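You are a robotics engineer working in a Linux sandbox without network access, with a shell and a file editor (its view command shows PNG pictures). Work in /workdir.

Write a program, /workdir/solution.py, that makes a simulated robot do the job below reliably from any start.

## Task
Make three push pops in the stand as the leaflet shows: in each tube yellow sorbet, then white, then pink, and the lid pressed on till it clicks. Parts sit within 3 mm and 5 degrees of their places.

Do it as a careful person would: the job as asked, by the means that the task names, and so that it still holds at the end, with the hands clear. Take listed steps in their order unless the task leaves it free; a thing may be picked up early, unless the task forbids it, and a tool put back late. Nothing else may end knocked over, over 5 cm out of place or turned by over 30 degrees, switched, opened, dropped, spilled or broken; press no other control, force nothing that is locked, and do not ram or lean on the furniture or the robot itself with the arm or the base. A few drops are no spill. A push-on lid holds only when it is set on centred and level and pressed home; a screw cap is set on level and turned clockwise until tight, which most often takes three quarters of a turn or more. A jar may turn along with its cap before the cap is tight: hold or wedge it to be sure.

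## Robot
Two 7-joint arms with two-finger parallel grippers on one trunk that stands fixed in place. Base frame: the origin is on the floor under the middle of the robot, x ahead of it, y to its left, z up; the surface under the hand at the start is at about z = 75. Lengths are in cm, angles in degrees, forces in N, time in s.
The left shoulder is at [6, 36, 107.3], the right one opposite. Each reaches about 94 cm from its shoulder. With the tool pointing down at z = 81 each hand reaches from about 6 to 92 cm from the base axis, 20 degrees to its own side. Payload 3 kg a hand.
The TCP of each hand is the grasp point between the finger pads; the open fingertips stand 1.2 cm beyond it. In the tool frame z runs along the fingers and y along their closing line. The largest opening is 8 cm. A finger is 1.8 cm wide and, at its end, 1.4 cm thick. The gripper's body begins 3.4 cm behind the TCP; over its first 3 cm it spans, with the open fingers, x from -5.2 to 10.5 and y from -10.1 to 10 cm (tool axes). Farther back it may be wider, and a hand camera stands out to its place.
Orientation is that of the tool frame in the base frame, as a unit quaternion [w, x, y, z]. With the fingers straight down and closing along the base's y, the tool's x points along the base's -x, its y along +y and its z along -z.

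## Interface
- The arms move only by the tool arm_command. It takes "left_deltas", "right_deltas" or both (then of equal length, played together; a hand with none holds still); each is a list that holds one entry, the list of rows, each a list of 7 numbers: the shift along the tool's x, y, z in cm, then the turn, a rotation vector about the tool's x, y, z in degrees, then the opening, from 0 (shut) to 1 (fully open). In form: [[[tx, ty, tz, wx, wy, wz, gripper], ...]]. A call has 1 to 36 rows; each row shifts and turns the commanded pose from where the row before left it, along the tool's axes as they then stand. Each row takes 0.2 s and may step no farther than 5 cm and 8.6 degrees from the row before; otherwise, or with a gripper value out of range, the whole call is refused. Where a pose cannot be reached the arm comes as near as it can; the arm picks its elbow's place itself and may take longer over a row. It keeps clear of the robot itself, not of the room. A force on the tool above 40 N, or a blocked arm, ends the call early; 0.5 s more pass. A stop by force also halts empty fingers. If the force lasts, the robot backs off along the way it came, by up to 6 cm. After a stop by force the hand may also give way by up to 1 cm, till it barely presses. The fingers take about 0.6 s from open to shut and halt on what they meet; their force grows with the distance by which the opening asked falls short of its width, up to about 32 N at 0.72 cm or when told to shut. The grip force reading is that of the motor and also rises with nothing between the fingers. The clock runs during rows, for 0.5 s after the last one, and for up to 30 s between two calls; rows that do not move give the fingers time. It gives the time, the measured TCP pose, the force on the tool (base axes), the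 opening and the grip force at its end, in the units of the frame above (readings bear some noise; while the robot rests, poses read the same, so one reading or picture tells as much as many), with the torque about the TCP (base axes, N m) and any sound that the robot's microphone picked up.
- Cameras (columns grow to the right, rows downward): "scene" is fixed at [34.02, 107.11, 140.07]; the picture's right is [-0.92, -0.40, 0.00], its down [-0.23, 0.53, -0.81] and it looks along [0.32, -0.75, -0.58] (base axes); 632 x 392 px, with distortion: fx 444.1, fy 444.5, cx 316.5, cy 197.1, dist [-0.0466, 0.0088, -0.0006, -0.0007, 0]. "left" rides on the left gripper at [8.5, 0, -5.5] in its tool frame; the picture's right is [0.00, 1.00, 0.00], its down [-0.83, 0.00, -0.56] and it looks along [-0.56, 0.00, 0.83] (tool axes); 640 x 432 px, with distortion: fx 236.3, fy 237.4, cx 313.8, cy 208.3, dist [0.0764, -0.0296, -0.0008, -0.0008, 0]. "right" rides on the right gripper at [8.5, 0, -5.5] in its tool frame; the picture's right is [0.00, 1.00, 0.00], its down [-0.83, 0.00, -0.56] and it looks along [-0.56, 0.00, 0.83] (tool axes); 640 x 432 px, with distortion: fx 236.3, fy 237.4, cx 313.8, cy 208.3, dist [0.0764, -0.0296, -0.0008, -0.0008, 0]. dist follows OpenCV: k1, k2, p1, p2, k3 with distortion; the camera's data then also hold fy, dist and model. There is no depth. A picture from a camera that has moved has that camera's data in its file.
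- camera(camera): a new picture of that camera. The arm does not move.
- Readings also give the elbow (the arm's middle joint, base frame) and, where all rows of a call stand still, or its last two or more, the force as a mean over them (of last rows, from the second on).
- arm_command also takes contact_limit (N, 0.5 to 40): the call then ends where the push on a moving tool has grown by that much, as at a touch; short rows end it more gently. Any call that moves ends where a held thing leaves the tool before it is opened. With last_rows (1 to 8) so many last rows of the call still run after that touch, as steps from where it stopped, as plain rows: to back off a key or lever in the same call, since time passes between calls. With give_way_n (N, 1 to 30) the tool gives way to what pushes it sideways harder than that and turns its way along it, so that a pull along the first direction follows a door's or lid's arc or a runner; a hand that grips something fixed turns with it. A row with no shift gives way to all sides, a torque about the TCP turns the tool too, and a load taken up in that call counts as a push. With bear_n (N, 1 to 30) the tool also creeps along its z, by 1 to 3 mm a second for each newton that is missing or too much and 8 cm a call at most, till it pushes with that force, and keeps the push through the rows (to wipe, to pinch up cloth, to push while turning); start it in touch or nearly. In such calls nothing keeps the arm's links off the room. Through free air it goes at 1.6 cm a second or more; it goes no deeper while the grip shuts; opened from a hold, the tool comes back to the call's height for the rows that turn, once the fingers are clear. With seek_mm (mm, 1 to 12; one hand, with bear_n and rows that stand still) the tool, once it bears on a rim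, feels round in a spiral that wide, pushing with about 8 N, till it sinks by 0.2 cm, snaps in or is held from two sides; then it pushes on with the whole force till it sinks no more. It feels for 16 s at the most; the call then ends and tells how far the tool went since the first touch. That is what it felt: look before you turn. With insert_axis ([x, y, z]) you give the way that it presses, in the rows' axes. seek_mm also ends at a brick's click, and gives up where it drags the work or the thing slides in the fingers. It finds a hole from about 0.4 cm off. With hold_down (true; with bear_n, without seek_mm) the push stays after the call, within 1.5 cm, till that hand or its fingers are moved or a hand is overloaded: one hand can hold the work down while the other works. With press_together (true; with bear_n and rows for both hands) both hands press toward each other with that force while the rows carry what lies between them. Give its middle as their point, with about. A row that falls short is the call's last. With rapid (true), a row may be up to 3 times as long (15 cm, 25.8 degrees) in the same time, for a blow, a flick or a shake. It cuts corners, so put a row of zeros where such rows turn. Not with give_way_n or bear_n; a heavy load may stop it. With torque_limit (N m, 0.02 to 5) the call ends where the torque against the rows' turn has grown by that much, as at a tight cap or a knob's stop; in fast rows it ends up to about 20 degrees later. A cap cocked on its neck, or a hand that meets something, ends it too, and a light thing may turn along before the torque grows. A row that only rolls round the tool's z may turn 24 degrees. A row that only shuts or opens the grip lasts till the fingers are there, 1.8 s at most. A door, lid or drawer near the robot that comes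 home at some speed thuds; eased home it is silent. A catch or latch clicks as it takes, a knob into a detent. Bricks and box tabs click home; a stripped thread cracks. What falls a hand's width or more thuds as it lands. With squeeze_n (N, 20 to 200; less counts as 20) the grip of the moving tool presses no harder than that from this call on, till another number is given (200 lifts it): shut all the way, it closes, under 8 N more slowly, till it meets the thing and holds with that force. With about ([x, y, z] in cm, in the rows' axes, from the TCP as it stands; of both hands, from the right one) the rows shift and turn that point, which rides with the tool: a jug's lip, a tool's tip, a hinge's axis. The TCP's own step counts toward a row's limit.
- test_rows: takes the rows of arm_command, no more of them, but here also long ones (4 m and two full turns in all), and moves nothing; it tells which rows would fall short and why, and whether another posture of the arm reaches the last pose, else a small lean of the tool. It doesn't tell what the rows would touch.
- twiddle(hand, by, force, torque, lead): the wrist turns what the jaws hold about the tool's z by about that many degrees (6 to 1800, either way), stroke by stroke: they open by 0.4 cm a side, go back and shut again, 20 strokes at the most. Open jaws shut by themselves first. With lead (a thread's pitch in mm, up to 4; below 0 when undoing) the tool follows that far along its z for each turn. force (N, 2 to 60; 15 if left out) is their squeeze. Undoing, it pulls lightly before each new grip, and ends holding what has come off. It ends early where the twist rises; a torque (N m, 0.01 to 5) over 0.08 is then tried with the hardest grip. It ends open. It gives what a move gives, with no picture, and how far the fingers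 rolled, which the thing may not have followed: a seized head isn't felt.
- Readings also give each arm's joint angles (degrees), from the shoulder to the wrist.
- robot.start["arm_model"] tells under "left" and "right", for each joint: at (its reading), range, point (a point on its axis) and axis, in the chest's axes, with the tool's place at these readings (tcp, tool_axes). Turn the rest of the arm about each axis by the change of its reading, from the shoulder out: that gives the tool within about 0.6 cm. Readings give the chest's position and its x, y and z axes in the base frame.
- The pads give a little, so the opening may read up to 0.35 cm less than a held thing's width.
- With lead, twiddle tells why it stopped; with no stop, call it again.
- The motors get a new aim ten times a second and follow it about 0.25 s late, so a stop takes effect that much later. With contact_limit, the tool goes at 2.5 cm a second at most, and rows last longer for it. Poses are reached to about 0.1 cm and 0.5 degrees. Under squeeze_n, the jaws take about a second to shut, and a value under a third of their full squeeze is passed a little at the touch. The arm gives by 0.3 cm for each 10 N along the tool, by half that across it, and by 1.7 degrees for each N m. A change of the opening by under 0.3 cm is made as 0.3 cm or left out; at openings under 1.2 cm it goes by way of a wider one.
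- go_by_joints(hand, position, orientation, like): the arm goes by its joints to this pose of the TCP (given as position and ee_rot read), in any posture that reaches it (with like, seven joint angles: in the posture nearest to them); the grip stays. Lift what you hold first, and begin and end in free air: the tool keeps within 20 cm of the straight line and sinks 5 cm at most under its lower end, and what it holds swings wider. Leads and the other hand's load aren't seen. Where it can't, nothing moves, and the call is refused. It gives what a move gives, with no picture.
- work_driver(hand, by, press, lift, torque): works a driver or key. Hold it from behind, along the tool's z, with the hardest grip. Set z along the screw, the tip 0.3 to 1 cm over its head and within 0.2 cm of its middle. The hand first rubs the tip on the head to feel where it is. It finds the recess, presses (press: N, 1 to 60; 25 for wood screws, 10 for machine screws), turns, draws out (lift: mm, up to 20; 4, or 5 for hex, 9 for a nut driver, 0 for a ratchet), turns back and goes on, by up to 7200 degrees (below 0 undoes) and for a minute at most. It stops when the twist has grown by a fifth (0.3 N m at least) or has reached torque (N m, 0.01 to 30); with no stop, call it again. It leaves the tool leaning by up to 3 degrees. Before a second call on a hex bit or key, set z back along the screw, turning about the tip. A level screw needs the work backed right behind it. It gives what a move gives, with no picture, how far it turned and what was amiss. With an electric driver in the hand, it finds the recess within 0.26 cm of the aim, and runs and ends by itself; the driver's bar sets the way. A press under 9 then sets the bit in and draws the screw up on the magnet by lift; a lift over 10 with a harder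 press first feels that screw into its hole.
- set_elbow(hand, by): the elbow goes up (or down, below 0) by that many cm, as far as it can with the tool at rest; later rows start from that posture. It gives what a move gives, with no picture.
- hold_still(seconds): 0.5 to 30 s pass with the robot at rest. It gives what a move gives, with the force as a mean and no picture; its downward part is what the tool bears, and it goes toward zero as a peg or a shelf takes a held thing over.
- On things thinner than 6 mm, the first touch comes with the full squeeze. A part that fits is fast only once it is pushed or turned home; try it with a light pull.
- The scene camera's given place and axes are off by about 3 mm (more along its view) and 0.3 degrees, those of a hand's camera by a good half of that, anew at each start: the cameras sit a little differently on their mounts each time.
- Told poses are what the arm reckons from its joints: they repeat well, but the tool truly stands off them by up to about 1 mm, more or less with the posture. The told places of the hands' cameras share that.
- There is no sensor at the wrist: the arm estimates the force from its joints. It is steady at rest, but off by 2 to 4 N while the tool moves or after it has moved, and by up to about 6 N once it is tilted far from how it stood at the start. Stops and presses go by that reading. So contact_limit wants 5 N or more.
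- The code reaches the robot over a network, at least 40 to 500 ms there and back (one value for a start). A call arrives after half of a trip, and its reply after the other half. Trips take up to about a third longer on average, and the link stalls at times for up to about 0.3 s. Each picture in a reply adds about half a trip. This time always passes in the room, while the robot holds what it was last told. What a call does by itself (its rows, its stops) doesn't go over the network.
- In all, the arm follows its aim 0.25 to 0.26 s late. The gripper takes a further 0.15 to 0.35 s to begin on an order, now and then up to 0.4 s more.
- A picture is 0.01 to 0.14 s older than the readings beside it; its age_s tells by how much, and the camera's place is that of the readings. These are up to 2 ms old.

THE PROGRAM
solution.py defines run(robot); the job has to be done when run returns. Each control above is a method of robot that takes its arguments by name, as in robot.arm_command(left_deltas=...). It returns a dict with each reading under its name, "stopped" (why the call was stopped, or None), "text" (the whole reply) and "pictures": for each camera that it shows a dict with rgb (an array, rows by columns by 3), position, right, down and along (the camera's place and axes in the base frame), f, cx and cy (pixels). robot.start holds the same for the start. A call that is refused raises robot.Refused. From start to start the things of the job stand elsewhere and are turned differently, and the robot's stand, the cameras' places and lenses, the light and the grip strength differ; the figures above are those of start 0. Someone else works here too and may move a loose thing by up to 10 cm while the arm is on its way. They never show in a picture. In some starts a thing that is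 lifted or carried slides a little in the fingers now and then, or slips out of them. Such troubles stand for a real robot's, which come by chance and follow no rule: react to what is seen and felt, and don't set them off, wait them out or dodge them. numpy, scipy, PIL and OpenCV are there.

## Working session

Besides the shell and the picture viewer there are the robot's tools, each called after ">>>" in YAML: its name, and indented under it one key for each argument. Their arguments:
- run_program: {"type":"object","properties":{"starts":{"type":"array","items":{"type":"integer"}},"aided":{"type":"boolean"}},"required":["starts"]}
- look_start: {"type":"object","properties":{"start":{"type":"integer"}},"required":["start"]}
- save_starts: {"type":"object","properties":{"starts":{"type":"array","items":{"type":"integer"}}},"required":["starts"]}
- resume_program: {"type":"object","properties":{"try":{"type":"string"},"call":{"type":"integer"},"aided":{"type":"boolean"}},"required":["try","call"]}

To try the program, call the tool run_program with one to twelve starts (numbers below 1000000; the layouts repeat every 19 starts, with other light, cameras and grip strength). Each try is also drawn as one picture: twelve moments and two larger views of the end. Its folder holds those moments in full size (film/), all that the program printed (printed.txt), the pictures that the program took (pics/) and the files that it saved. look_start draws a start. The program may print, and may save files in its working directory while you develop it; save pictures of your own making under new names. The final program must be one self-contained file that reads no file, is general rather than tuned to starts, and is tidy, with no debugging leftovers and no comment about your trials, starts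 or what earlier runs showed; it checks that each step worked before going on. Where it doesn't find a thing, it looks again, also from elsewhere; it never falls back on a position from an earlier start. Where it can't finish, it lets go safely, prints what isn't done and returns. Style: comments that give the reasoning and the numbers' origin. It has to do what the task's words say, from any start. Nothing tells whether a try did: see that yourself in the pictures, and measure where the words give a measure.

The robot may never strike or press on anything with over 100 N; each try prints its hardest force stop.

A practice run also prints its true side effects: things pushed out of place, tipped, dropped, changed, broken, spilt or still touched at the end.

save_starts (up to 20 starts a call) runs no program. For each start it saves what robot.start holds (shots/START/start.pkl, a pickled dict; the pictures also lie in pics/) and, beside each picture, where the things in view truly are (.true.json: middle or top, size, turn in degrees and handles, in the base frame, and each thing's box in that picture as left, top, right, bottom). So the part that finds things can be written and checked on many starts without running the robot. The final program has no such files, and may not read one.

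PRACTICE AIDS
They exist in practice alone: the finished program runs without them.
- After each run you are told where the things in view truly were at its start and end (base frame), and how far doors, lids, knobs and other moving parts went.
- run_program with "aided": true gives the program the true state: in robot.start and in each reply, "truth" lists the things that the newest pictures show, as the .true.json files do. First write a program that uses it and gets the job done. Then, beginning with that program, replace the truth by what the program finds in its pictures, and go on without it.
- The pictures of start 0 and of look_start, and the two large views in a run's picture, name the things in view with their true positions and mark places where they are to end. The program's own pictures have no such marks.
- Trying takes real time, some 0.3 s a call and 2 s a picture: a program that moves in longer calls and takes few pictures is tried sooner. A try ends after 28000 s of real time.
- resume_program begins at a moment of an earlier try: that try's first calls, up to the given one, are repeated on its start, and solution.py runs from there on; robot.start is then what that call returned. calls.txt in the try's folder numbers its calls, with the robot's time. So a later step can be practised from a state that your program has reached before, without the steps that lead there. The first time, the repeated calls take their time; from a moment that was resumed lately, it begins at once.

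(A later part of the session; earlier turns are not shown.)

>>> run_program:
  starts: [125,126,127,128,129,130,131,132,133,134,135,136]

```text
start 125: the program ran to its end; ended at 879 s after 592 calls; force stops 0; side effects: none; picture: runs/047_start125/film.png
truly, at the start (base frame, cm): push pop stand middle [56.2, 36.3, 78.9], turned 77.0 degrees; push pop tube middle [65.7, 74.5, 78.0], turned -105.0 degrees; passion fruit sorbet round middle [61.7, 14.0, 76.5], turned -82.0 degrees; coconut sorbet round middle [68.6, 14.9, 76.5], turned -82.0 degrees; raspberry sorbet round middle [75.5, 15.9, 76.5], turned -82.0 degrees; push pop tube middle [63.8, 67.5, 78.0], turned -105.0 degrees; passion fruit sorbet round middle [62.6, 7.0, 76.5], turned -82.0 degrees; coconut sorbet round middle [69.6, 8.0, 76.5], turned -82.0 degrees; raspberry sorbet round middle [76.5, 9.0, 76.5], turned -82.0 degrees; push pop tube middle [61.9, 60.6, 78.0], turned -105.0 degrees; passion fruit sorbet round middle [63.6, 0.1, 76.5], turned -82.0 degrees; coconut sorbet round middle [70.5, 1.1, 76.5], turned -82.0 degrees; raspberry sorbet round middle [77.5, 2.0, 76.5], turned -82.0 degrees; push pop lid middle [80.5, 63.1, 75.7], turned -83.0 degrees; push pop lid middle [72.0, 44.9, 75.7], turned 48.0 degrees; push pop lid middle [75.8, 33.2, 75.7], turned -86.0 degrees
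truly, at the end (base frame, cm): push pop stand middle [56.2, 36.3, 78.9], turned 77.0 degrees; push pop tube middle [58.0, 43.5, 83.1], turned -106.0 degrees; passion fruit sorbet round middle [58.0, 43.6, 84.4], turned -97.0 degrees; coconut sorbet round middle [54.6, 28.9, 86.5], turned -80.0 degrees; raspberry sorbet round middle [54.7, 29.0, 88.7], turned -80.0 degrees; push pop tube middle [56.2, 36.2, 83.1], turned -120.0 degrees; passion fruit sorbet round middle [54.6, 28.9, 84.4], turned -34.0 degrees; coconut sorbet round middle [56.1, 36.3, 86.5], turned -65.0 degrees; raspberry sorbet round middle [56.2, 36.1, 88.7], turned -79.0 degrees; push pop tube middle [54.6, 29.0, 83.1], turned -46.0 degrees; passion fruit sorbet round middle [56.2, 36.2, 84.4], turned -65.0 degrees; coconut sorbet round middle [58.1, 43.5, 86.5], turned -60.0 degrees; raspberry sorbet round middle [57.9, 43.5, 88.7], turned -65.0 degrees; push pop lid middle [58.0, 43.5, 89.8], turned -82.0 degrees; push pop lid middle [54.6, 29.0, 89.8], turned 21.0 degrees; push pop lid middle [56.2, 36.2, 89.8], turned -69.0 degrees
yellow sorbet for place 1, attempt 1: the yellow sorbet is not where it was

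start 126: the program ran to its end; ended at 753 s after 637 calls; force stops 0; side effects: none; picture: runs/047_start126/film.png
truly, at the start (base frame, cm): push pop stand middle [47.9, 31.5, 78.9], turned -75.0 degrees; push pop tube middle [68.6, 61.6, 78.0], turned -97.0 degrees; passion fruit sorbet round middle [52.7, 1.9, 76.5], turned -84.0 degrees; coconut sorbet round middle [59.6, 2.7, 76.5], turned -84.0 degrees; raspberry sorbet round middle [66.6, 3.5, 76.5], turned -84.0 degrees; push pop tube middle [67.8, 54.4, 78.0], turned -97.0 degrees; passion fruit sorbet round middle [53.5, -5.0, 76.5], turned -84.0 degrees; coconut sorbet round middle [60.4, -4.2, 76.5], turned -84.0 degrees; raspberry sorbet round middle [67.4, -3.5, 76.5], turned -84.0 degrees; push pop tube middle [67.0, 47.3, 78.0], turned -97.0 degrees; passion fruit sorbet round middle [54.2, -12.0, 76.5], turned -84.0 degrees; coconut sorbet round middle [61.2, -11.2, 76.5], turned -84.0 degrees; raspberry sorbet round middle [68.2, -10.4, 76.5], turned -84.0 degrees; push pop lid middle [63.1, 35.5, 75.7], turned -120.0 degrees; push pop lid middle [75.5, 29.2, 75.7], turned 112.0 degrees; push pop lid middle [70.3, 13.2, 75.7], turned 178.0 degrees
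truly, at the end (base frame, cm): push pop stand middle [47.9, 31.5, 78.9], turned -76.0 degrees; push pop tube middle [49.8, 24.3, 83.1], turned -46.0 degrees; passion fruit sorbet round middle [46.0, 38.8, 84.4], turned -39.0 degrees; coconut sorbet round middle [46.0, 38.8, 86.5], turned -42.0 degrees; raspberry sorbet round middle [45.9, 38.7, 88.7], turned -39.0 degrees; push pop tube middle [47.9, 31.5, 83.1], turned -18.0 degrees; passion fruit sorbet round middle [47.9, 31.4, 84.4], turned -18.0 degrees; coconut sorbet round middle [47.9, 31.5, 86.5], turned -42.0 degrees; raspberry sorbet round middle [47.9, 31.6, 88.7], turned -40.0 degrees; push pop tube middle [46.0, 38.8, 83.1], turned 115.0 degrees; passion fruit sorbet round middle [49.9, 24.3, 84.4], turned -23.0 degrees; coconut sorbet round middle [49.9, 24.3, 86.5], turned -25.0 degrees; raspberry sorbet round middle [49.7, 24.2, 88.7], turned -41.0 degrees; push pop lid middle [46.0, 38.8, 89.8], turned -118.0 degrees; push pop lid middle [47.9, 31.5, 89.8], turned 97.0 degrees; push pop lid middle [49.8, 24.3, 89.8], turned -153.0 degrees
white sorbet for place 2, attempt 1: the white sorbet is not where it was
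lid for place 2, attempt 1: the fingers met something on the way to the lid

start 127: the program ran to its end; ended at 713 s after 545 calls; force stops 0; side effects: none; picture: runs/047_start127/film.png
truly, at the start (base frame, cm): push pop stand middle [59.1, 26.0, 78.9], turned -4.0 degrees; push pop tube middle [69.3, 61.3, 78.0], turned -88.0 degrees; passion fruit sorbet round middle [48.9, 9.8, 76.5], turned -89.0 degrees; coconut sorbet round middle [55.9, 9.9, 76.5], turned -89.0 degrees; raspberry sorbet round middle [62.8, 10.0, 76.5], turned -89.0 degrees; push pop tube middle [69.6, 54.1, 78.0], turned -88.0 degrees; passion fruit sorbet round middle [49.0, 2.8, 76.5], turned -89.0 degrees; coconut sorbet round middle [56.0, 2.9, 76.5], turned -89.0 degrees; raspberry sorbet round middle [63.0, 3.0, 76.5], turned -89.0 degrees; push pop tube middle [69.9, 46.9, 78.0], turned -88.0 degrees; passion fruit sorbet round middle [49.1, -4.2, 76.5], turned -89.0 degrees; coconut sorbet round middle [56.1, -4.1, 76.5], turned -89.0 degrees; raspberry sorbet round middle [63.1, -4.0, 76.5], turned -89.0 degrees; push pop lid middle [62.4, 36.6, 75.7], turned 1.0 degrees; push pop lid middle [45.3, 37.9, 75.7], turned 146.0 degrees; push pop lid middle [74.6, 11.2, 75.7], turned -125.0 degrees
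truly, at the end (base frame, cm): push pop stand middle [59.1, 25.9, 78.9], turned -4.0 degrees; push pop tube middle [66.6, 25.5, 83.1], turned 173.0 degrees; passion fruit sorbet round middle [51.5, 26.4, 84.4], turned -153.0 degrees; coconut sorbet round middle [51.6, 26.3, 86.5], turned -152.0 degrees; raspberry sorbet round middle [51.5, 26.4, 88.7], turned -137.0 degrees; push pop tube middle [59.2, 26.0, 83.1], turned 167.0 degrees; passion fruit sorbet round middle [59.3, 26.1, 84.4], turned -154.0 degrees; coconut sorbet round middle [59.2, 26.0, 86.5], turned -159.0 degrees; push pop tube middle [51.6, 26.4, 83.1], turned 178.0 degrees; passion fruit sorbet round middle [66.5, 25.5, 84.4], turned -138.0 degrees; coconut sorbet round middle [66.4, 25.5, 86.5], turned -137.0 degrees; raspberry sorbet round middle [66.6, 25.5, 88.7], turned -150.0 degrees; push pop lid middle [59.2, 26.0, 89.8], turned 10.0 degrees; push pop lid middle [51.6, 26.4, 89.8], turned 98.0 degrees; push pop lid middle [66.6, 25.5, 89.8], turned -174.0 degrees; basket hoop middle [61.0, -40.0, 75.8], turned -90.0 degrees

start 128: the program ran to its end; ended at 918 s after 599 calls; force stops 0; side effects: none; picture: runs/047_start128/film.png
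truly, at the start (base frame, cm): push pop stand middle [52.4, 32.3, 78.9], turned 25.0 degrees; push pop tube middle [55.5, 68.5, 78.0], turned -86.0 degrees; passion fruit sorbet round middle [47.6, 4.9, 76.5], turned -82.0 degrees; coconut sorbet round middle [54.6, 5.9, 76.5], turned -82.0 degrees; raspberry sorbet round middle [61.5, 6.9, 76.5], turned -82.0 degrees; push pop tube middle [56.0, 61.3, 78.0], turned -86.0 degrees; passion fruit sorbet round middle [48.6, -2.0, 76.5], turned -82.0 degrees; coconut sorbet round middle [55.5, -1.0, 76.5], turned -82.0 degrees; raspberry sorbet round middle [62.5, 0.0, 76.5], turned -82.0 degrees; push pop tube middle [56.4, 54.1, 78.0], turned -86.0 degrees; passion fruit sorbet round middle [49.6, -8.9, 76.5], turned -82.0 degrees; coconut sorbet round middle [56.5, -8.0, 76.5], turned -82.0 degrees; raspberry sorbet round middle [63.5, -7.0, 76.5], turned -82.0 degrees; push pop lid middle [70.2, 45.6, 75.7], turned -91.0 degrees; push pop lid middle [75.7, 34.9, 75.7], turned -132.0 degrees; push pop lid middle [75.2, 24.3, 75.7], turned 120.0 degrees
truly, at the end (base frame, cm): push pop stand middle [52.4, 32.3, 78.9], turned 25.0 degrees; push pop tube middle [59.2, 35.3, 83.1], turned -173.0 degrees; passion fruit sorbet round middle [45.6, 29.1, 84.4], turned -117.0 degrees; coconut sorbet round middle [45.4, 29.0, 86.5], turned -117.0 degrees; raspberry sorbet round middle [45.4, 29.0, 88.7], turned -120.0 degrees; push pop tube middle [52.4, 32.2, 83.1], turned -171.0 degrees; passion fruit sorbet round middle [52.3, 32.3, 84.4], turned -102.0 degrees; coconut sorbet round middle [52.5, 32.2, 86.5], turned -118.0 degrees; push pop tube middle [45.5, 29.0, 83.1], turned -155.0 degrees; passion fruit sorbet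 round middle [59.2, 35.2, 84.4], turned -105.0 degrees; coconut sorbet round middle [59.4, 35.3, 86.5], turned -106.0 degrees; raspberry sorbet round middle [59.2, 35.4, 88.7], turned -117.0 degrees; push pop lid middle [59.2, 35.3, 89.8], turned -137.0 degrees; push pop lid middle [45.5, 29.0, 89.8], turned -166.0 degrees; push pop lid middle [52.4, 32.2, 89.8], turned 100.0 degrees; basket hoop middle [61.0, -35.0, 75.8], turned -90.0 degrees
lid for place 1, attempt 1: the lid is not where it was

start 129: the program ran to its end; ended at 645 s after 559 calls; force stops 0; side effects: none; picture: runs/047_start129/film.png
truly, at the start (base frame, cm): push pop stand middle [55.3, 25.6, 78.9], turned -84.0 degrees; push pop tube middle [61.0, 59.4, 78.0], turned -74.0 degrees; passion fruit sorbet round middle [50.0, 1.0, 76.5], turned -76.0 degrees; coconut sorbet round middle [56.8, 2.7, 76.5], turned -76.0 degrees; raspberry sorbet round middle [63.6, 4.4, 76.5], turned -76.0 degrees; push pop tube middle [62.9, 52.5, 78.0], turned -74.0 degrees; passion fruit sorbet round middle [51.7, -5.8, 76.5], turned -76.0 degrees; coconut sorbet round middle [58.5, -4.1, 76.5], turned -76.0 degrees; raspberry sorbet round middle [65.3, -2.4, 76.5], turned -76.0 degrees; push pop tube middle [64.8, 45.6, 78.0], turned -74.0 degrees; passion fruit sorbet round middle [53.4, -12.6, 76.5], turned -76.0 degrees; coconut sorbet round middle [60.2, -10.9, 76.5], turned -76.0 degrees; raspberry sorbet round middle [67.0, -9.2, 76.5], turned -76.0 degrees; push pop lid middle [78.4, 42.8, 75.7], turned -99.0 degrees; push pop lid middle [67.5, 32.2, 75.7], turned 84.0 degrees; push pop lid middle [73.0, 16.7, 75.7], turned -7.0 degrees
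truly, at the end (base frame, cm): push pop stand middle [55.4, 25.6, 78.9], turned -85.0 degrees; push pop tube middle [56.1, 18.2, 83.1], turned -59.0 degrees; passion fruit sorbet round middle [54.6, 33.0, 84.4], turned -24.0 degrees; coconut sorbet round middle [54.8, 33.0, 86.5], turned -25.0 degrees; raspberry sorbet round middle [54.6, 33.1, 88.7], turned -42.0 degrees; push pop tube middle [54.7, 33.0, 83.1], turned -44.0 degrees; passion fruit sorbet round middle [55.5, 25.7, 84.4], turned -24.0 degrees; coconut sorbet round middle [55.4, 25.8, 86.5], turned -44.0 degrees; raspberry sorbet round middle [55.4, 25.5, 88.7], turned -40.0 degrees; push pop tube middle [55.4, 25.6, 83.1], turned -44.0 degrees; passion fruit sorbet round middle [56.3, 18.2, 84.4], turned -28.0 degrees; coconut sorbet round middle [56.1, 18.1, 86.5], turned -24.0 degrees; raspberry sorbet round middle [56.2, 18.2, 88.7], turned -40.0 degrees; push pop lid middle [56.1, 18.2, 89.8], turned -124.0 degrees; push pop lid middle [54.7, 33.0, 89.8], turned 59.0 degrees; push pop lid middle [55.4, 25.6, 89.8], turned -16.0 degrees

start 130: the program ran to its end; ended at 672 s after 564 calls; force stops 0; side effects: none; picture: runs/047_start130/film.png
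truly, at the start (base frame, cm): push pop stand middle [64.1, 25.7, 78.9], turned -97.0 degrees; push pop tube middle [74.5, 60.9, 78.0], turned -78.0 degrees; passion fruit sorbet round middle [59.8, 3.6, 76.5], turned -88.0 degrees; coconut sorbet round middle [66.8, 3.8, 76.5], turned -88.0 degrees; raspberry sorbet round middle [73.8, 4.0, 76.5], turned -88.0 degrees; push pop tube middle [76.0, 53.8, 78.0], turned -78.0 degrees; passion fruit sorbet round middle [60.1, -3.4, 76.5], turned -88.0 degrees; coconut sorbet round middle [67.1, -3.2, 76.5], turned -88.0 degrees; raspberry sorbet round middle [74.1, -3.0, 76.5], turned -88.0 degrees; push pop tube middle [77.6, 46.8, 78.0], turned -78.0 degrees; passion fruit sorbet round middle [60.3, -10.4, 76.5], turned -88.0 degrees; coconut sorbet round middle [67.3, -10.2, 76.5], turned -88.0 degrees; raspberry sorbet round middle [74.3, -10.0, 76.5], turned -88.0 degrees; push pop lid middle [78.0, 37.3, 75.7], turned -109.0 degrees; push pop lid middle [81.1, 26.7, 75.7], turned -20.0 degrees; push pop lid middle [76.8, 15.5, 75.7], turned -136.0 degrees
truly, at the end (base frame, cm): push pop stand middle [64.1, 25.7, 78.9], turned -97.0 degrees; push pop tube middle [63.2, 18.2, 83.1], turned -70.0 degrees; passion fruit sorbet round middle [65.1, 33.2, 84.4], turned -35.0 degrees; coconut sorbet round middle [65.1, 33.2, 86.5], turned -58.0 degrees; raspberry sorbet round middle [65.1, 33.1, 88.7], turned -65.0 degrees; push pop tube middle [65.0, 33.1, 83.1], turned -53.0 degrees; passion fruit sorbet round middle [64.1, 25.7, 84.4], turned -66.0 degrees; coconut sorbet round middle [64.2, 25.7, 86.5], turned -65.0 degrees; raspberry sorbet round middle [64.2, 25.6, 88.7], turned -65.0 degrees; push pop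 tube middle [64.1, 25.7, 83.1], turned -55.0 degrees; passion fruit sorbet round middle [63.3, 18.2, 84.4], turned -48.0 degrees; coconut sorbet round middle [63.2, 18.1, 86.5], turned -65.0 degrees; raspberry sorbet round middle [63.2, 18.1, 88.7], turned -67.0 degrees; push pop lid middle [65.0, 33.1, 89.8], turned -84.0 degrees; push pop lid middle [63.2, 18.2, 89.8], turned -56.0 degrees; push pop lid middle [64.1, 25.7, 89.8], turned -128.0 degrees

start 131: the program ran to its end; ended at 765 s after 594 calls; force stops 0; side effects: none; picture: runs/047_start131/film.png
truly, at the start (base frame, cm): push pop stand middle [57.8, 33.7, 78.9], turned -29.0 degrees; push pop tube middle [59.6, 67.0, 78.0], turned -114.0 degrees; passion fruit sorbet round middle [46.5, 8.3, 76.5], turned -60.0 degrees; coconut sorbet round middle [52.5, 11.8, 76.5], turned -60.0 degrees; raspberry sorbet round middle [58.5, 15.4, 76.5], turned -60.0 degrees; push pop tube middle [56.6, 60.4, 78.0], turned -114.0 degrees; passion fruit sorbet round middle [50.0, 2.2, 76.5], turned -60.0 degrees; coconut sorbet round middle [56.0, 5.8, 76.5], turned -60.0 degrees; raspberry sorbet round middle [62.1, 9.3, 76.5], turned -60.0 degrees; push pop tube middle [53.6, 53.9, 78.0], turned -114.0 degrees; passion fruit sorbet round middle [53.5, -3.8, 76.5], turned -60.0 degrees; coconut sorbet round middle [59.6, -0.3, 76.5], turned -60.0 degrees; raspberry sorbet round middle [65.6, 3.3, 76.5], turned -60.0 degrees; push pop lid middle [78.1, 44.1, 75.7], turned -86.0 degrees; push pop lid middle [77.7, 33.9, 75.7], turned -119.0 degrees; push pop lid middle [77.5, 24.4, 75.7], turned -42.0 degrees
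truly, at the end (base frame, cm): push pop stand middle [57.9, 33.7, 78.9], turned -29.0 degrees; push pop tube middle [64.4, 30.1, 83.1], turned 2.0 degrees; passion fruit sorbet round middle [51.2, 37.4, 84.4], turned 29.0 degrees; coconut sorbet round middle [51.1, 37.5, 86.5], turned 30.0 degrees; raspberry sorbet round middle [51.3, 37.5, 88.7], turned -15.0 degrees; push pop tube middle [57.8, 33.7, 83.1], turned -4.0 degrees; passion fruit sorbet round middle [57.8, 33.9, 84.4], turned 33.0 degrees; coconut sorbet round middle [58.0, 33.7, 86.5], turned 34.0 degrees; push pop tube middle [51.2, 37.4, 83.1], turned -15.0 degrees; passion fruit sorbet round middle [64.3, 30.2, 84.4], turned -8.0 degrees; coconut sorbet round middle [64.5, 30.2, 86.5], turned 31.0 degrees; push pop lid middle [57.8, 33.7, 89.8], turned -54.0 degrees; push pop lid middle [51.2, 37.4, 89.8], turned -72.0 degrees; push pop lid middle [64.4, 30.1, 89.8], turned -26.0 degrees; basket hoop middle [61.0, -35.0, 75.8], turned -90.0 degrees; juice pan middle [62.8, -52.5, 76.3], turned -90.0 degrees
yellow sorbet for place 3, attempt 1: the yellow sorbet is not where it was

start 132: the program ran to its end; ended at 673 s after 550 calls; force stops 0; side effects: none; picture: runs/047_start132/film.png
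truly, at the start (base frame, cm): push pop stand middle [48.8, 38.9, 78.9], turned 174.0 degrees; push pop tube middle [64.2, 68.0, 78.0], turned -126.0 degrees; passion fruit sorbet round middle [51.6, 2.2, 76.5], turned -71.0 degrees; coconut sorbet round middle [58.2, 4.5, 76.5], turned -71.0 degrees; raspberry sorbet round middle [64.8, 6.8, 76.5], turned -71.0 degrees; push pop tube middle [59.9, 62.2, 78.0], turned -126.0 degrees; passion fruit sorbet round middle [53.9, -4.4, 76.5], turned -71.0 degrees; coconut sorbet round middle [60.5, -2.1, 76.5], turned -71.0 degrees; raspberry sorbet round middle [67.2, 0.2, 76.5], turned -71.0 degrees; push pop tube middle [55.7, 56.4, 78.0], turned -126.0 degrees; passion fruit sorbet round middle [56.2, -11.1, 76.5], turned -71.0 degrees; coconut sorbet round middle [62.9, -8.7, 76.5], turned -71.0 degrees; raspberry sorbet round middle [69.5, -6.4, 76.5], turned -71.0 degrees; push pop lid middle [73.5, 39.9, 75.7], turned 100.0 degrees; push pop lid middle [56.5, 20.1, 75.7], turned -44.0 degrees; push pop lid middle [68.4, 23.8, 75.7], turned 180.0 degrees
truly, at the end (base frame, cm): push pop stand middle [48.8, 38.9, 78.9], turned 174.0 degrees; push pop tube middle [56.2, 38.2, 83.1], turned 166.0 degrees; passion fruit sorbet round middle [41.2, 39.7, 84.4], turned 48.0 degrees; coconut sorbet round middle [41.4, 39.6, 86.5], turned 45.0 degrees; raspberry sorbet round middle [41.4, 39.6, 88.7], turned 44.0 degrees; push pop tube middle [48.8, 38.9, 83.1], turned 171.0 degrees; passion fruit sorbet round middle [48.9, 38.9, 84.4], turned 56.0 degrees; coconut sorbet round middle [48.9, 39.0, 86.5], turned 40.0 degrees; raspberry sorbet round middle [48.8, 38.9, 88.7], turned 44.0 degrees; push pop tube middle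 [41.3, 39.6, 83.1], turned -176.0 degrees; passion fruit sorbet round middle [56.2, 38.4, 84.4], turned 52.0 degrees; coconut sorbet round middle [56.3, 38.1, 86.5], turned 56.0 degrees; raspberry sorbet round middle [56.2, 38.2, 88.7], turned 45.0 degrees; push pop lid middle [56.2, 38.2, 89.8], turned 155.0 degrees; push pop lid middle [41.3, 39.6, 89.8], turned 25.0 degrees; push pop lid middle [48.8, 38.9, 89.8], turned -111.0 degrees

start 133: the program ran to its end; ended at 691 s after 586 calls; force stops 0; side effects: none; picture: runs/047_start133/film.png
truly, at the start (base frame, cm): push pop stand middle [58.9, 37.0, 78.9], turned 53.0 degrees; push pop tube middle [72.1, 70.2, 78.0], turned -90.0 degrees; passion fruit sorbet round middle [59.9, 10.7, 76.5], turned -67.0 degrees; coconut sorbet round middle [66.3, 13.4, 76.5], turned -67.0 degrees; raspberry sorbet round middle [72.8, 16.1, 76.5], turned -67.0 degrees; push pop tube middle [72.1, 63.0, 78.0], turned -90.0 degrees; passion fruit sorbet round middle [62.6, 4.3, 76.5], turned -67.0 degrees; coconut sorbet round middle [69.0, 7.0, 76.5], turned -67.0 degrees; raspberry sorbet round middle [75.5, 9.7, 76.5], turned -67.0 degrees; push pop tube middle [72.1, 55.8, 78.0], turned -90.0 degrees; passion fruit sorbet round middle [65.2, -2.2, 76.5], turned -67.0 degrees; coconut sorbet round middle [71.7, 0.5, 76.5], turned -67.0 degrees; raspberry sorbet round middle [78.2, 3.2, 76.5], turned -67.0 degrees; push pop lid middle [85.2, 61.9, 75.7], turned -67.0 degrees; push pop lid middle [50.0, 58.2, 75.7], turned 122.0 degrees; push pop lid middle [77.2, 41.9, 75.7], turned 82.0 degrees
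truly, at the end (base frame, cm): push pop stand middle [58.9, 37.0, 78.9], turned 53.0 degrees; push pop tube middle [63.4, 42.9, 83.1], turned -144.0 degrees; passion fruit sorbet round middle [54.3, 31.0, 84.4], turned -74.0 degrees; coconut sorbet round middle [54.2, 31.0, 86.5], turned -89.0 degrees; push pop tube middle [58.8, 36.9, 83.1], turned -145.0 degrees; passion fruit sorbet round middle [58.8, 37.0, 84.4], turned -83.0 degrees; coconut sorbet round middle [58.7, 36.9, 86.5], turned -81.0 degrees; push pop tube middle [54.3, 31.0, 83.1], turned -129.0 degrees; push pop lid middle [63.4, 42.9, 89.8], turned -75.0 degrees; push pop lid middle [54.3, 31.0, 89.8], turned 85.0 degrees; push pop lid middle [58.8, 36.9, 89.8], turned 74.0 degrees; basket hoop middle [66.0, -30.0, 75.8], turned -90.0 degrees; juice pan middle [67.8, -47.5, 76.3], turned -90.0 degrees; pulp bag middle [80.0, -35.5, 78.1], turned 0.0 degrees; pulp bag middle [80.0, -29.5, 78.1], turned 0.0 degrees
pink sorbet for place 1, attempt 1: the pink sorbet is not where it was

start 134: the program ran to its end; ended at 768 s after 596 calls; force stops 0; side effects: none; picture: runs/047_start134/film.png
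truly, at the start (base frame, cm): push pop stand middle [55.5, 27.2, 78.9], turned -107.0 degrees; push pop tube middle [60.6, 61.6, 78.0], turned -83.0 degrees; passion fruit sorbet round middle [53.4, 3.5, 76.5], turned -120.0 degrees; coconut sorbet round middle [59.4, -0.1, 76.5], turned -120.0 degrees; raspberry sorbet round middle [65.5, -3.6, 76.5], turned -120.0 degrees; push pop tube middle [61.5, 54.4, 78.0], turned -83.0 degrees; passion fruit sorbet round middle [49.9, -2.6, 76.5], turned -120.0 degrees; coconut sorbet round middle [55.9, -6.1, 76.5], turned -120.0 degrees; raspberry sorbet round middle [61.9, -9.6, 76.5], turned -120.0 degrees; push pop tube middle [62.5, 47.3, 78.0], turned -83.0 degrees; passion fruit sorbet round middle [46.3, -8.6, 76.5], turned -120.0 degrees; coconut sorbet round middle [52.4, -12.1, 76.5], turned -120.0 degrees; raspberry sorbet round middle [58.4, -15.7, 76.5], turned -120.0 degrees; push pop lid middle [76.4, 38.8, 75.7], turned 4.0 degrees; push pop lid middle [69.8, 26.6, 75.7], turned -114.0 degrees; push pop lid middle [73.8, 16.1, 75.7], turned 109.0 degrees
truly, at the end (base frame, cm): push pop stand middle [55.5, 27.2, 78.9], turned -107.0 degrees; push pop tube middle [57.8, 34.4, 83.1], turned -124.0 degrees; passion fruit sorbet round middle [57.9, 34.5, 84.4], turned -86.0 degrees; coconut sorbet round middle [53.2, 20.0, 86.5], turned -85.0 degrees; raspberry sorbet round middle [53.4, 20.1, 88.7], turned -108.0 degrees; push pop tube middle [55.5, 27.2, 83.1], turned -126.0 degrees; passion fruit sorbet round middle [53.2, 20.0, 84.4], turned -87.0 degrees; coconut sorbet round middle [55.5, 27.2, 86.5], turned -90.0 degrees; raspberry sorbet round middle [55.6, 27.1, 88.7], turned -98.0 degrees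; push pop tube middle [53.3, 20.1, 83.1], turned -127.0 degrees; passion fruit sorbet round middle [55.6, 27.3, 84.4], turned -89.0 degrees; coconut sorbet round middle [57.7, 34.5, 86.5], turned -102.0 degrees; raspberry sorbet round middle [57.8, 34.5, 88.7], turned -93.0 degrees; push pop lid middle [55.5, 27.2, 89.8], turned 16.0 degrees; push pop lid middle [53.3, 20.1, 89.8], turned -172.0 degrees; push pop lid middle [57.8, 34.4, 89.8], turned 136.0 degrees
yellow sorbet for place 1, attempt 1: the left arm stopped: stopped in row 5 (left hand): the held thing left the tool; the commanded pose is now the measured one

start 135: the program ran to its end; ended at 723 s after 600 calls; force stops 0; side effects: none; picture: runs/047_start135/film.png
truly, at the start (base frame, cm): push pop stand middle [55.5, 35.7, 78.9], turned 0.0 degrees; push pop tube middle [67.7, 63.2, 78.0], turned -108.0 degrees; passion fruit sorbet round middle [53.5, 3.6, 76.5], turned -66.0 degrees; coconut sorbet round middle [59.9, 6.5, 76.5], turned -66.0 degrees; raspberry sorbet round middle [66.3, 9.4, 76.5], turned -66.0 degrees; push pop tube middle [65.4, 56.3, 78.0], turned -108.0 degrees; passion fruit sorbet round middle [56.3, -2.8, 76.5], turned -66.0 degrees; coconut sorbet round middle [62.7, 0.1, 76.5], turned -66.0 degrees; raspberry sorbet round middle [69.1, 3.0, 76.5], turned -66.0 degrees; push pop tube middle [63.2, 49.5, 78.0], turned -108.0 degrees; passion fruit sorbet round middle [59.2, -9.1, 76.5], turned -66.0 degrees; coconut sorbet round middle [65.6, -6.3, 76.5], turned -66.0 degrees; raspberry sorbet round middle [72.0, -3.4, 76.5], turned -66.0 degrees; push pop lid middle [72.6, 32.3, 75.7], turned 42.0 degrees; push pop lid middle [80.4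, 45.9, 75.7], turned -100.0 degrees; push pop lid middle [79.4, 21.5, 75.7], turned -51.0 degrees
truly, at the end (base frame, cm): push pop stand middle [55.5, 35.7, 78.9], turned 0.0 degrees; push pop tube middle [63.0, 35.6, 83.1], turned 175.0 degrees; passion fruit sorbet round middle [48.0, 35.5, 84.4], turned -122.0 degrees; coconut sorbet round middle [48.1, 35.7, 86.5], turned -114.0 degrees; raspberry sorbet round middle [48.1, 35.6, 88.7], turned -125.0 degrees; push pop tube middle [55.5, 35.7, 83.1], turned 179.0 degrees; passion fruit sorbet round middle [55.4, 35.7, 84.4], turned -127.0 degrees; coconut sorbet round middle [55.4, 35.5, 86.5], turned -125.0 degrees; push pop tube middle [48.0, 35.7, 83.1], turned 169.0 degrees; passion fruit sorbet round middle [63.0, 35.7, 84.4], turned -107.0 degrees; coconut sorbet round middle [63.1, 35.5, 86.5], turned -126.0 degrees; push pop lid middle [48.0, 35.7, 89.8], turned 27.0 degrees; push pop lid middle [63.0, 35.6, 89.8], turned -176.0 degrees; push pop lid middle [55.5, 35.7, 89.8], turned 24.0 degrees; basket hoop middle [66.0, -35.0, 75.8], turned -90.0 degrees; juice pan middle [67.8, -52.5, 76.3], turned -90.0 degrees
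white sorbet for place 1, attempt 1: the white sorbet is not where it was

start 136: the program ran to its end; ended at 756 s after 597 calls; force stops 0; side effects: none; picture: runs/047_start136/film.png
truly, at the start (base frame, cm): push pop stand middle [50.0, 28.5, 78.9], turned -93.0 degrees; push pop tube middle [59.7, 60.9, 78.0], turned -71.0 degrees; passion fruit sorbet round middle [59.4, 3.4, 76.5], turned -122.0 degrees; coconut sorbet round middle [65.3, -0.4, 76.5], turned -122.0 degrees; raspberry sorbet round middle [71.2, -4.1, 76.5], turned -122.0 degrees; push pop tube middle [62.1, 54.1, 78.0], turned -71.0 degrees; passion fruit sorbet round middle [55.6, -2.5, 76.5], turned -122.0 degrees; coconut sorbet round middle [61.5, -6.3, 76.5], turned -122.0 degrees; raspberry sorbet round middle [67.4, -10.0, 76.5], turned -122.0 degrees; push pop tube middle [64.5, 47.3, 78.0], turned -71.0 degrees; passion fruit sorbet round middle [51.8, -8.4, 76.5], turned -122.0 degrees; coconut sorbet round middle [57.7, -12.2, 76.5], turned -122.0 degrees; raspberry sorbet round middle [63.6, -15.9, 76.5], turned -122.0 degrees; push pop lid middle [66.0, 20.6, 75.7], turned 104.0 degrees; push pop lid middle [71.3, 34.7, 75.7], turned 25.0 degrees; push pop lid middle [75.5, 22.5, 75.7], turned -68.0 degrees
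truly, at the end (base frame, cm): push pop stand middle [50.0, 28.5, 78.9], turned -93.0 degrees; push pop tube middle [49.9, 28.5, 83.1], turned -50.0 degrees; passion fruit sorbet round middle [50.2, 36.1, 84.4], turned -94.0 degrees; coconut sorbet round middle [50.4, 36.0, 86.5], turned -98.0 degrees; raspberry sorbet round middle [50.4, 36.1, 88.7], turned -98.0 degrees; push pop tube middle [50.3, 36.0, 83.1], turned -127.0 degrees; passion fruit sorbet round middle [50.0, 28.5, 84.4], turned -80.0 degrees; coconut sorbet round middle [50.0, 28.6, 86.5], turned -65.0 degrees; raspberry sorbet round middle [49.9, 28.4, 88.7], turned -79.0 degrees; push pop tube middle [49.6, 21.1, 83.1], turned -53.0 degrees; passion fruit sorbet round middle [49.5, 20.9, 84.4], turned -79.0 degrees; coconut sorbet round middle [49.6, 20.9, 86.5], turned -79.0 degrees; raspberry sorbet round middle [49.7, 21.0, 88.7], turned -81.0 degrees; push pop lid middle [50.3, 36.0, 89.8], turned 162.0 degrees; push pop lid middle [49.9, 28.5, 89.8], turned -6.0 degrees; push pop lid middle [49.6, 21.1, 89.8], turned -86.0 degrees
pink sorbet for place 1, attempt 1: the pink sorbet is not where it was
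```

```bash
cd /workdir/dev; cat ends.py; ls ../runs/047_start133 ../runs/047_start133/film; ls ../runs/047_start133/pics | tail -8
```

```text
"""ends.py RUN: for each start the hand's side view before the last lid"""
import sys,glob
from PIL import Image,ImageDraw
D=sorted(glob.glob(f'/workdir/runs/{sys.argv[1]}_start*')); W=Image.new('RGB',(4*400,((len(D)+3)//4)*190))
for i,d in enumerate(D):
    F=sorted(glob.glob(d+'/pics/*_left.png'),key=lambda f:int(f.split('/')[-1].split('_')[0]))
    im=Image.open(F[-3]).convert('RGB').crop((0,0,640,304)).resize((400,190),Image.LANCZOS); ImageDraw.Draw(im).text((4,176),d.split('start')[-1],fill=(255,0,0))
    W.paste(im,(400*(i%4),190*(i//4)))
W.save('/workdir/view/a.png')
../runs/047_start133:
calls.txt
film
film.png
pics
printed.txt
solution.py

../runs/047_start133/film:
00_0s.png
01_23s.png
02_68s.png
03_93s.png
04_123s.png
05_158s.png
06_226s.png
07_284s.png
08_350s.png
09_434s.png
10_596s.png
11_691s.png
615_left.json
615_left.png
619_left.json
619_left.png
622_left.json
622_left.png
631_left.json
631_left.png
```

```bash
cd /workdir/dev; python3 ends.py 047
```

```text
(no output)
```

View /workdir/view/a.png

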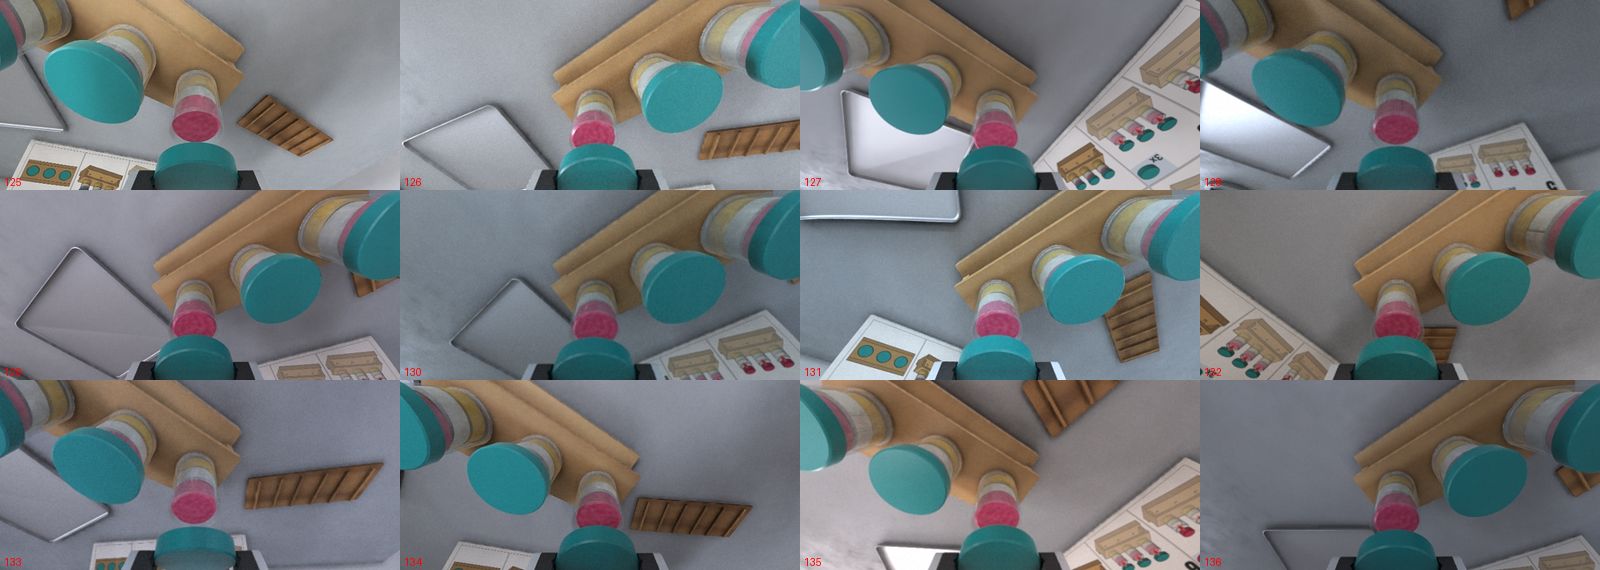

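View /workdir/runs/047_start133/film.png

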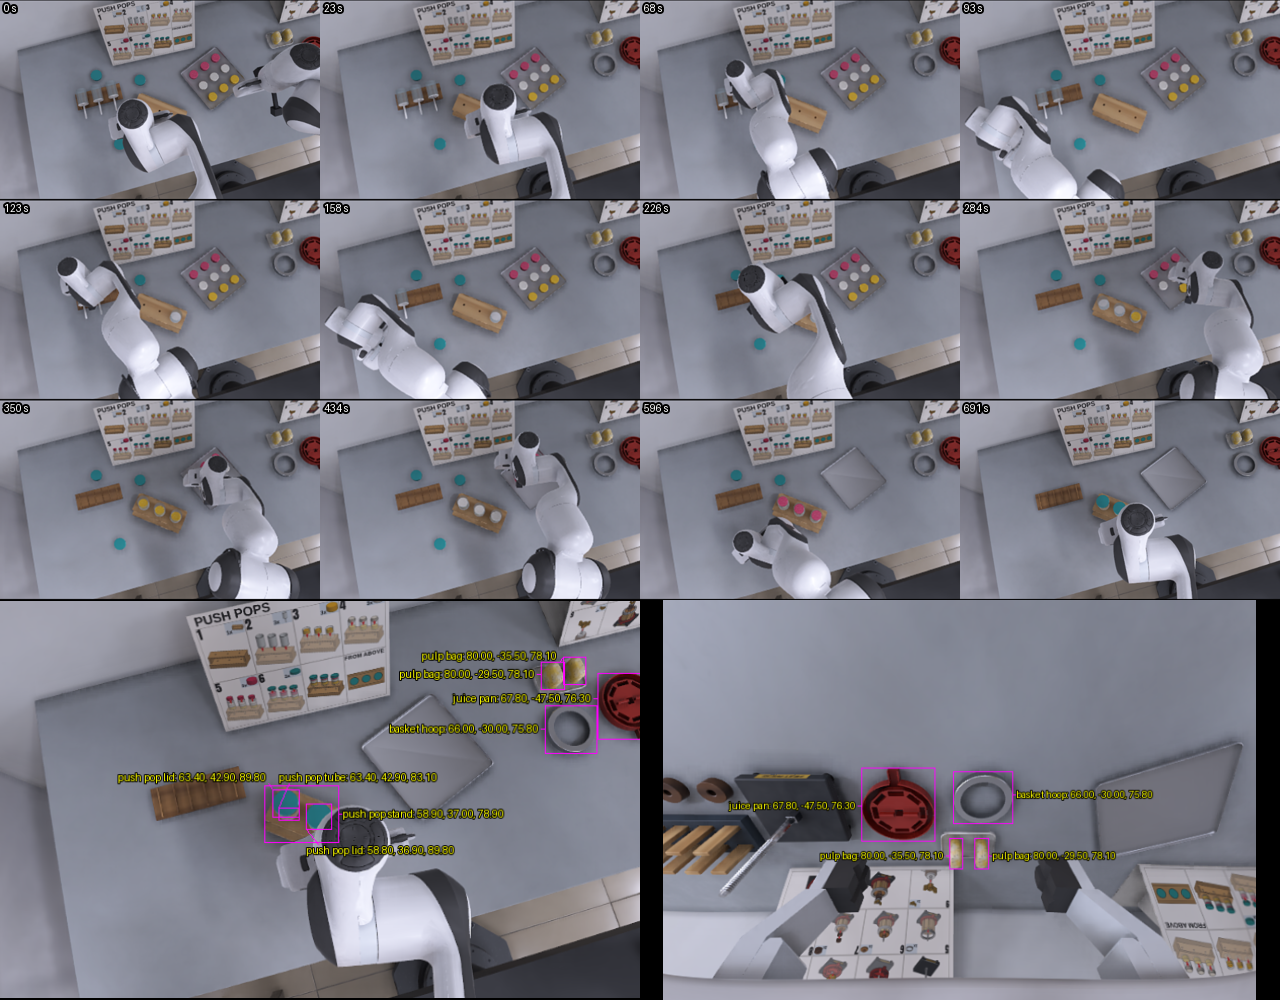

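```bash
cd /workdir/dev; sed 's/F\[-3\]/F[-9]/' ends.py > ends2.py; python3 ends2.py 047; cd ../runs; grep -n "met something" -B9 -A3 036_start107/log.txt | cut -c1-250; grep -n "met something" -B5 025_start50/log.txt | cut -c1-250
```

```text
446- 864.7 LOOK 131 rise<in_place<add [51.64 37.19 98.09] yaw -16 lean -0 off [-0.13  0.06 -0.11] j -10 -8 9 142 1 46 -18
447- 864.7    seated lid 0.15 
448- 864.7 === ADD lid 1
449- 869.9 LOOK 132 sight<take<fetch [70.24 13.2  83.68] yaw -15 lean 0 off [ 0.02 -0.07  0.15] j 9 41 12 96 -11 45 11
450- 869.9    sight lid [70.24 13.26 75.11] d [ 0.02 -0.01  0.09] s 0.92 
451- 874.4   play feel<take<fetch 10 [70.29, 13.22, 79.08] F [1.6, -1.5, -1.7] w 7.03 0.1  
452- 874.4 LOOK 133 sight<take<fetch [70.28 13.23 79.08] yaw -15 lean 0 off [ 0.04 -0.03 -0.03] j 10 46 11 94 -12 41 11
453- 874.4    sight lid [70.25 13.29 75.1 ] d [ 0.02  0.03 -0.02] s 0.92 
454- 878.0   play feel<take<fetch 5 [70.29, 13.3, 77.33] F [1.1, -0.9, -1.6] w 7.03 0.1 stopped in row 5 (left hand): the force on the tool changed  
455: 878.0 PRINT lid for place 2, attempt 1: the fingers met something on the way to the lid
456- 883.9 LOOK 134 look<survey<take_stock [ 51.81  56.92 106.11] yaw -20 lean -10 off [-0.2  -0.09  0.11] j -21 -3 -2 122 -7 69 -39
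457- 888.6 LOOK 135 look<survey<take_stock [ 71.93  57.08 106.01] yaw -20 lean -10 off [-0.08  0.07  0.01] j -16 33 0 72 -6 84 -35
458- 894.1 LOOK 136 look<survey<take_stock [ 72.14  25.02 106.02] yaw -20 lean -10 off [0.13 0.01 0.02] j 4 30 8 77 -6 84 -8
335- 752.0 LOOK 102 sight<take<fetch [70.47 13.36 83.5 ] yaw -15 lean -0 off [ 0.02  0.14 -0.03] j -4 45 28 94 -26 48 19
336- 752.0    sight lid [70.33 13.28 75.11] d [-0.12  0.06  0.08] s 0.89 err [0.03 0.08 0.06] tilt 0
337- 756.6 LOOK 103 sight<take<fetch [70.35 13.22 79.11] yaw -15 lean -0 off [ 0.02 -0.06  0.  ] j -3 49 26 93 -28 44 21
338- 756.6    sight lid [70.31 13.3  75.08] d [-0.02  0.02 -0.03] s 0.89 err [0.01 0.1  0.03] tilt 0
339- 761.2   play feel<take<fetch 6 [70.31, 13.23, 77.34] F [-1.1, -0.5, 2.6] w 7.03 0.3 stopped in row 6 (left hand): the force on the tool changed  
340: 761.2 PRINT lid for place 2, attempt 1: the fingers met something on the way to the lid
--
377- 861.0 LOOK 117 sight<take<fetch [70.36 13.18 83.57] yaw -15 lean -0 off [-0.06 -0.04  0.07] j 2 43 21 94 -20 46 16
378- 861.0    sight lid [70.34 13.28 75.12] d [-0.08  0.06  0.12] s 0.88 err [0.04 0.08 0.07] tilt 0
379- 864.9 LOOK 118 sight<take<fetch [70.39 13.24 79.12] yaw -15 lean 0 off [ 0.05 -0.04 -0.  ] j 3 47 19 94 -21 42 16
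380- 864.9    sight lid [70.33 13.32 75.1 ] d [-0.02  0.04 -0.03] s 0.88 err [0.03 0.12 0.05] tilt 0
381- 869.3   play feel<take<fetch 6 [70.36, 13.32, 77.33] F [0.2, 0.6, 0.3] w 7.0 0.2 stopped in row 6 (left hand): the force on the tool changed  
382: 869.3 PRINT lid for place 3, attempt 1: the fingers met something on the way to the lid
```

View /workdir/view/a.png

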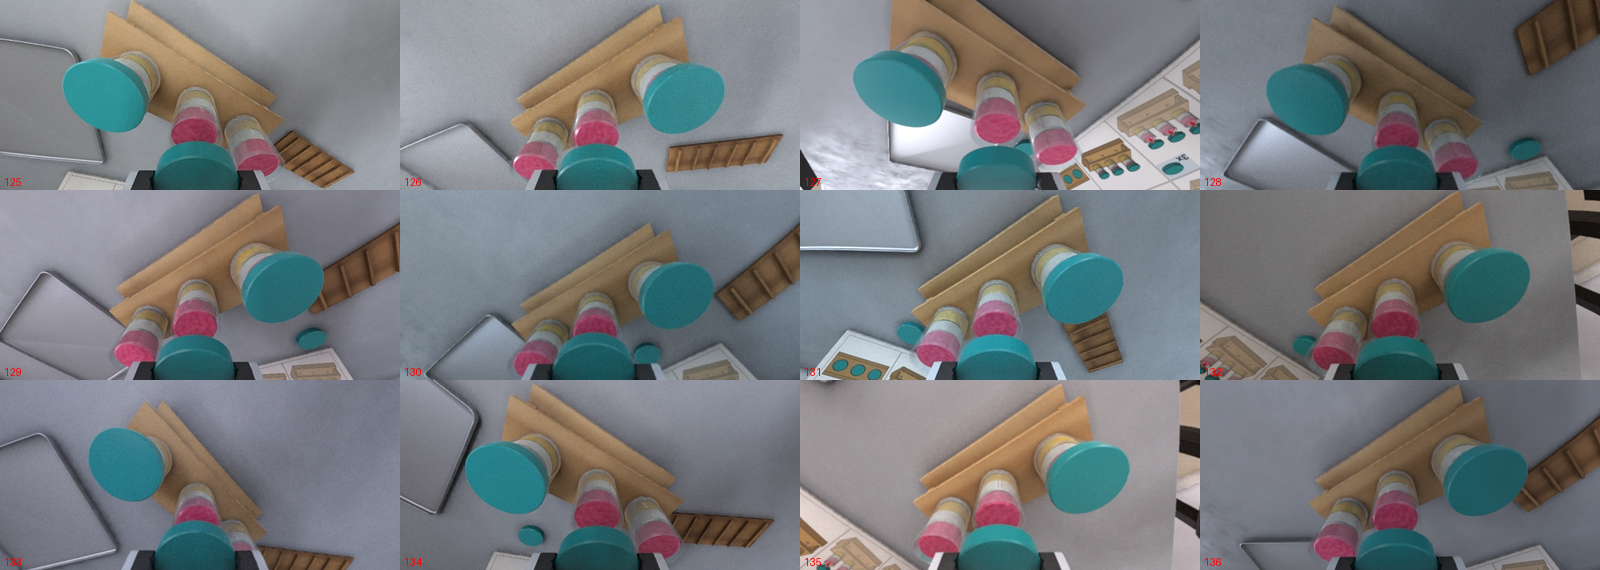

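```bash
cd /workdir/dev; cat rv.py | head -20; python3 rv.py 036_start107 132 133
```

```text
from vlib import *
from PIL import Image
class Run:
    def __init__(s,name):
        s.dir='/workdir/runs/'+name; s.V=pickle.load(open(s.dir+'/views.pkl','rb'))
        s.files=[f for f in sorted(glob.glob(s.dir+'/pics/*.png'),key=lambda f:int(f.split('/')[-1].split('_')[0])) if not f.split('/')[-1].startswith('000_')]
    def view(s,i):
        d=s.V[i]; pic=dict(d['pic'],rgb=np.array(Image.open(s.files[i]).convert('RGB')))
        v=View(pic,d['tcp'],d['axes'],d['opening'],d['mount']); v.d=d; v.truth=d['truth']
        K={k.name:k for k in KINDS}; v.load=d['load'] and Part(K[d['load'][0]],*d['load'][1:]); v.stand=d['stand'] and Stand(*d['stand']); rm=Room(); rm.pops=[[K[n] for n in p] for p in d['pops']]; v.filled=rm.fills()
        return v
if __name__=='__main__':
    ims=[]
    for a in sys.argv[1:]:
        if '_start' in a: r=Run(a); continue
        v=r.view(int(a)); o=[]
        if v.load: o.append(v.load.moved(v.tcp,v.tool_axes).outline(v.eye))
        if v.stand: o.append(stand_outline(v.stand.centre,v.stand.yaw,v.filled,v.eye))
        ims.append(draw(v,o,1,None,a+' '+v.d['who'][:24]))
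    sheet(ims,'a',cols=min(3,len(ims)) if len(ims)!=4 else 2)
```

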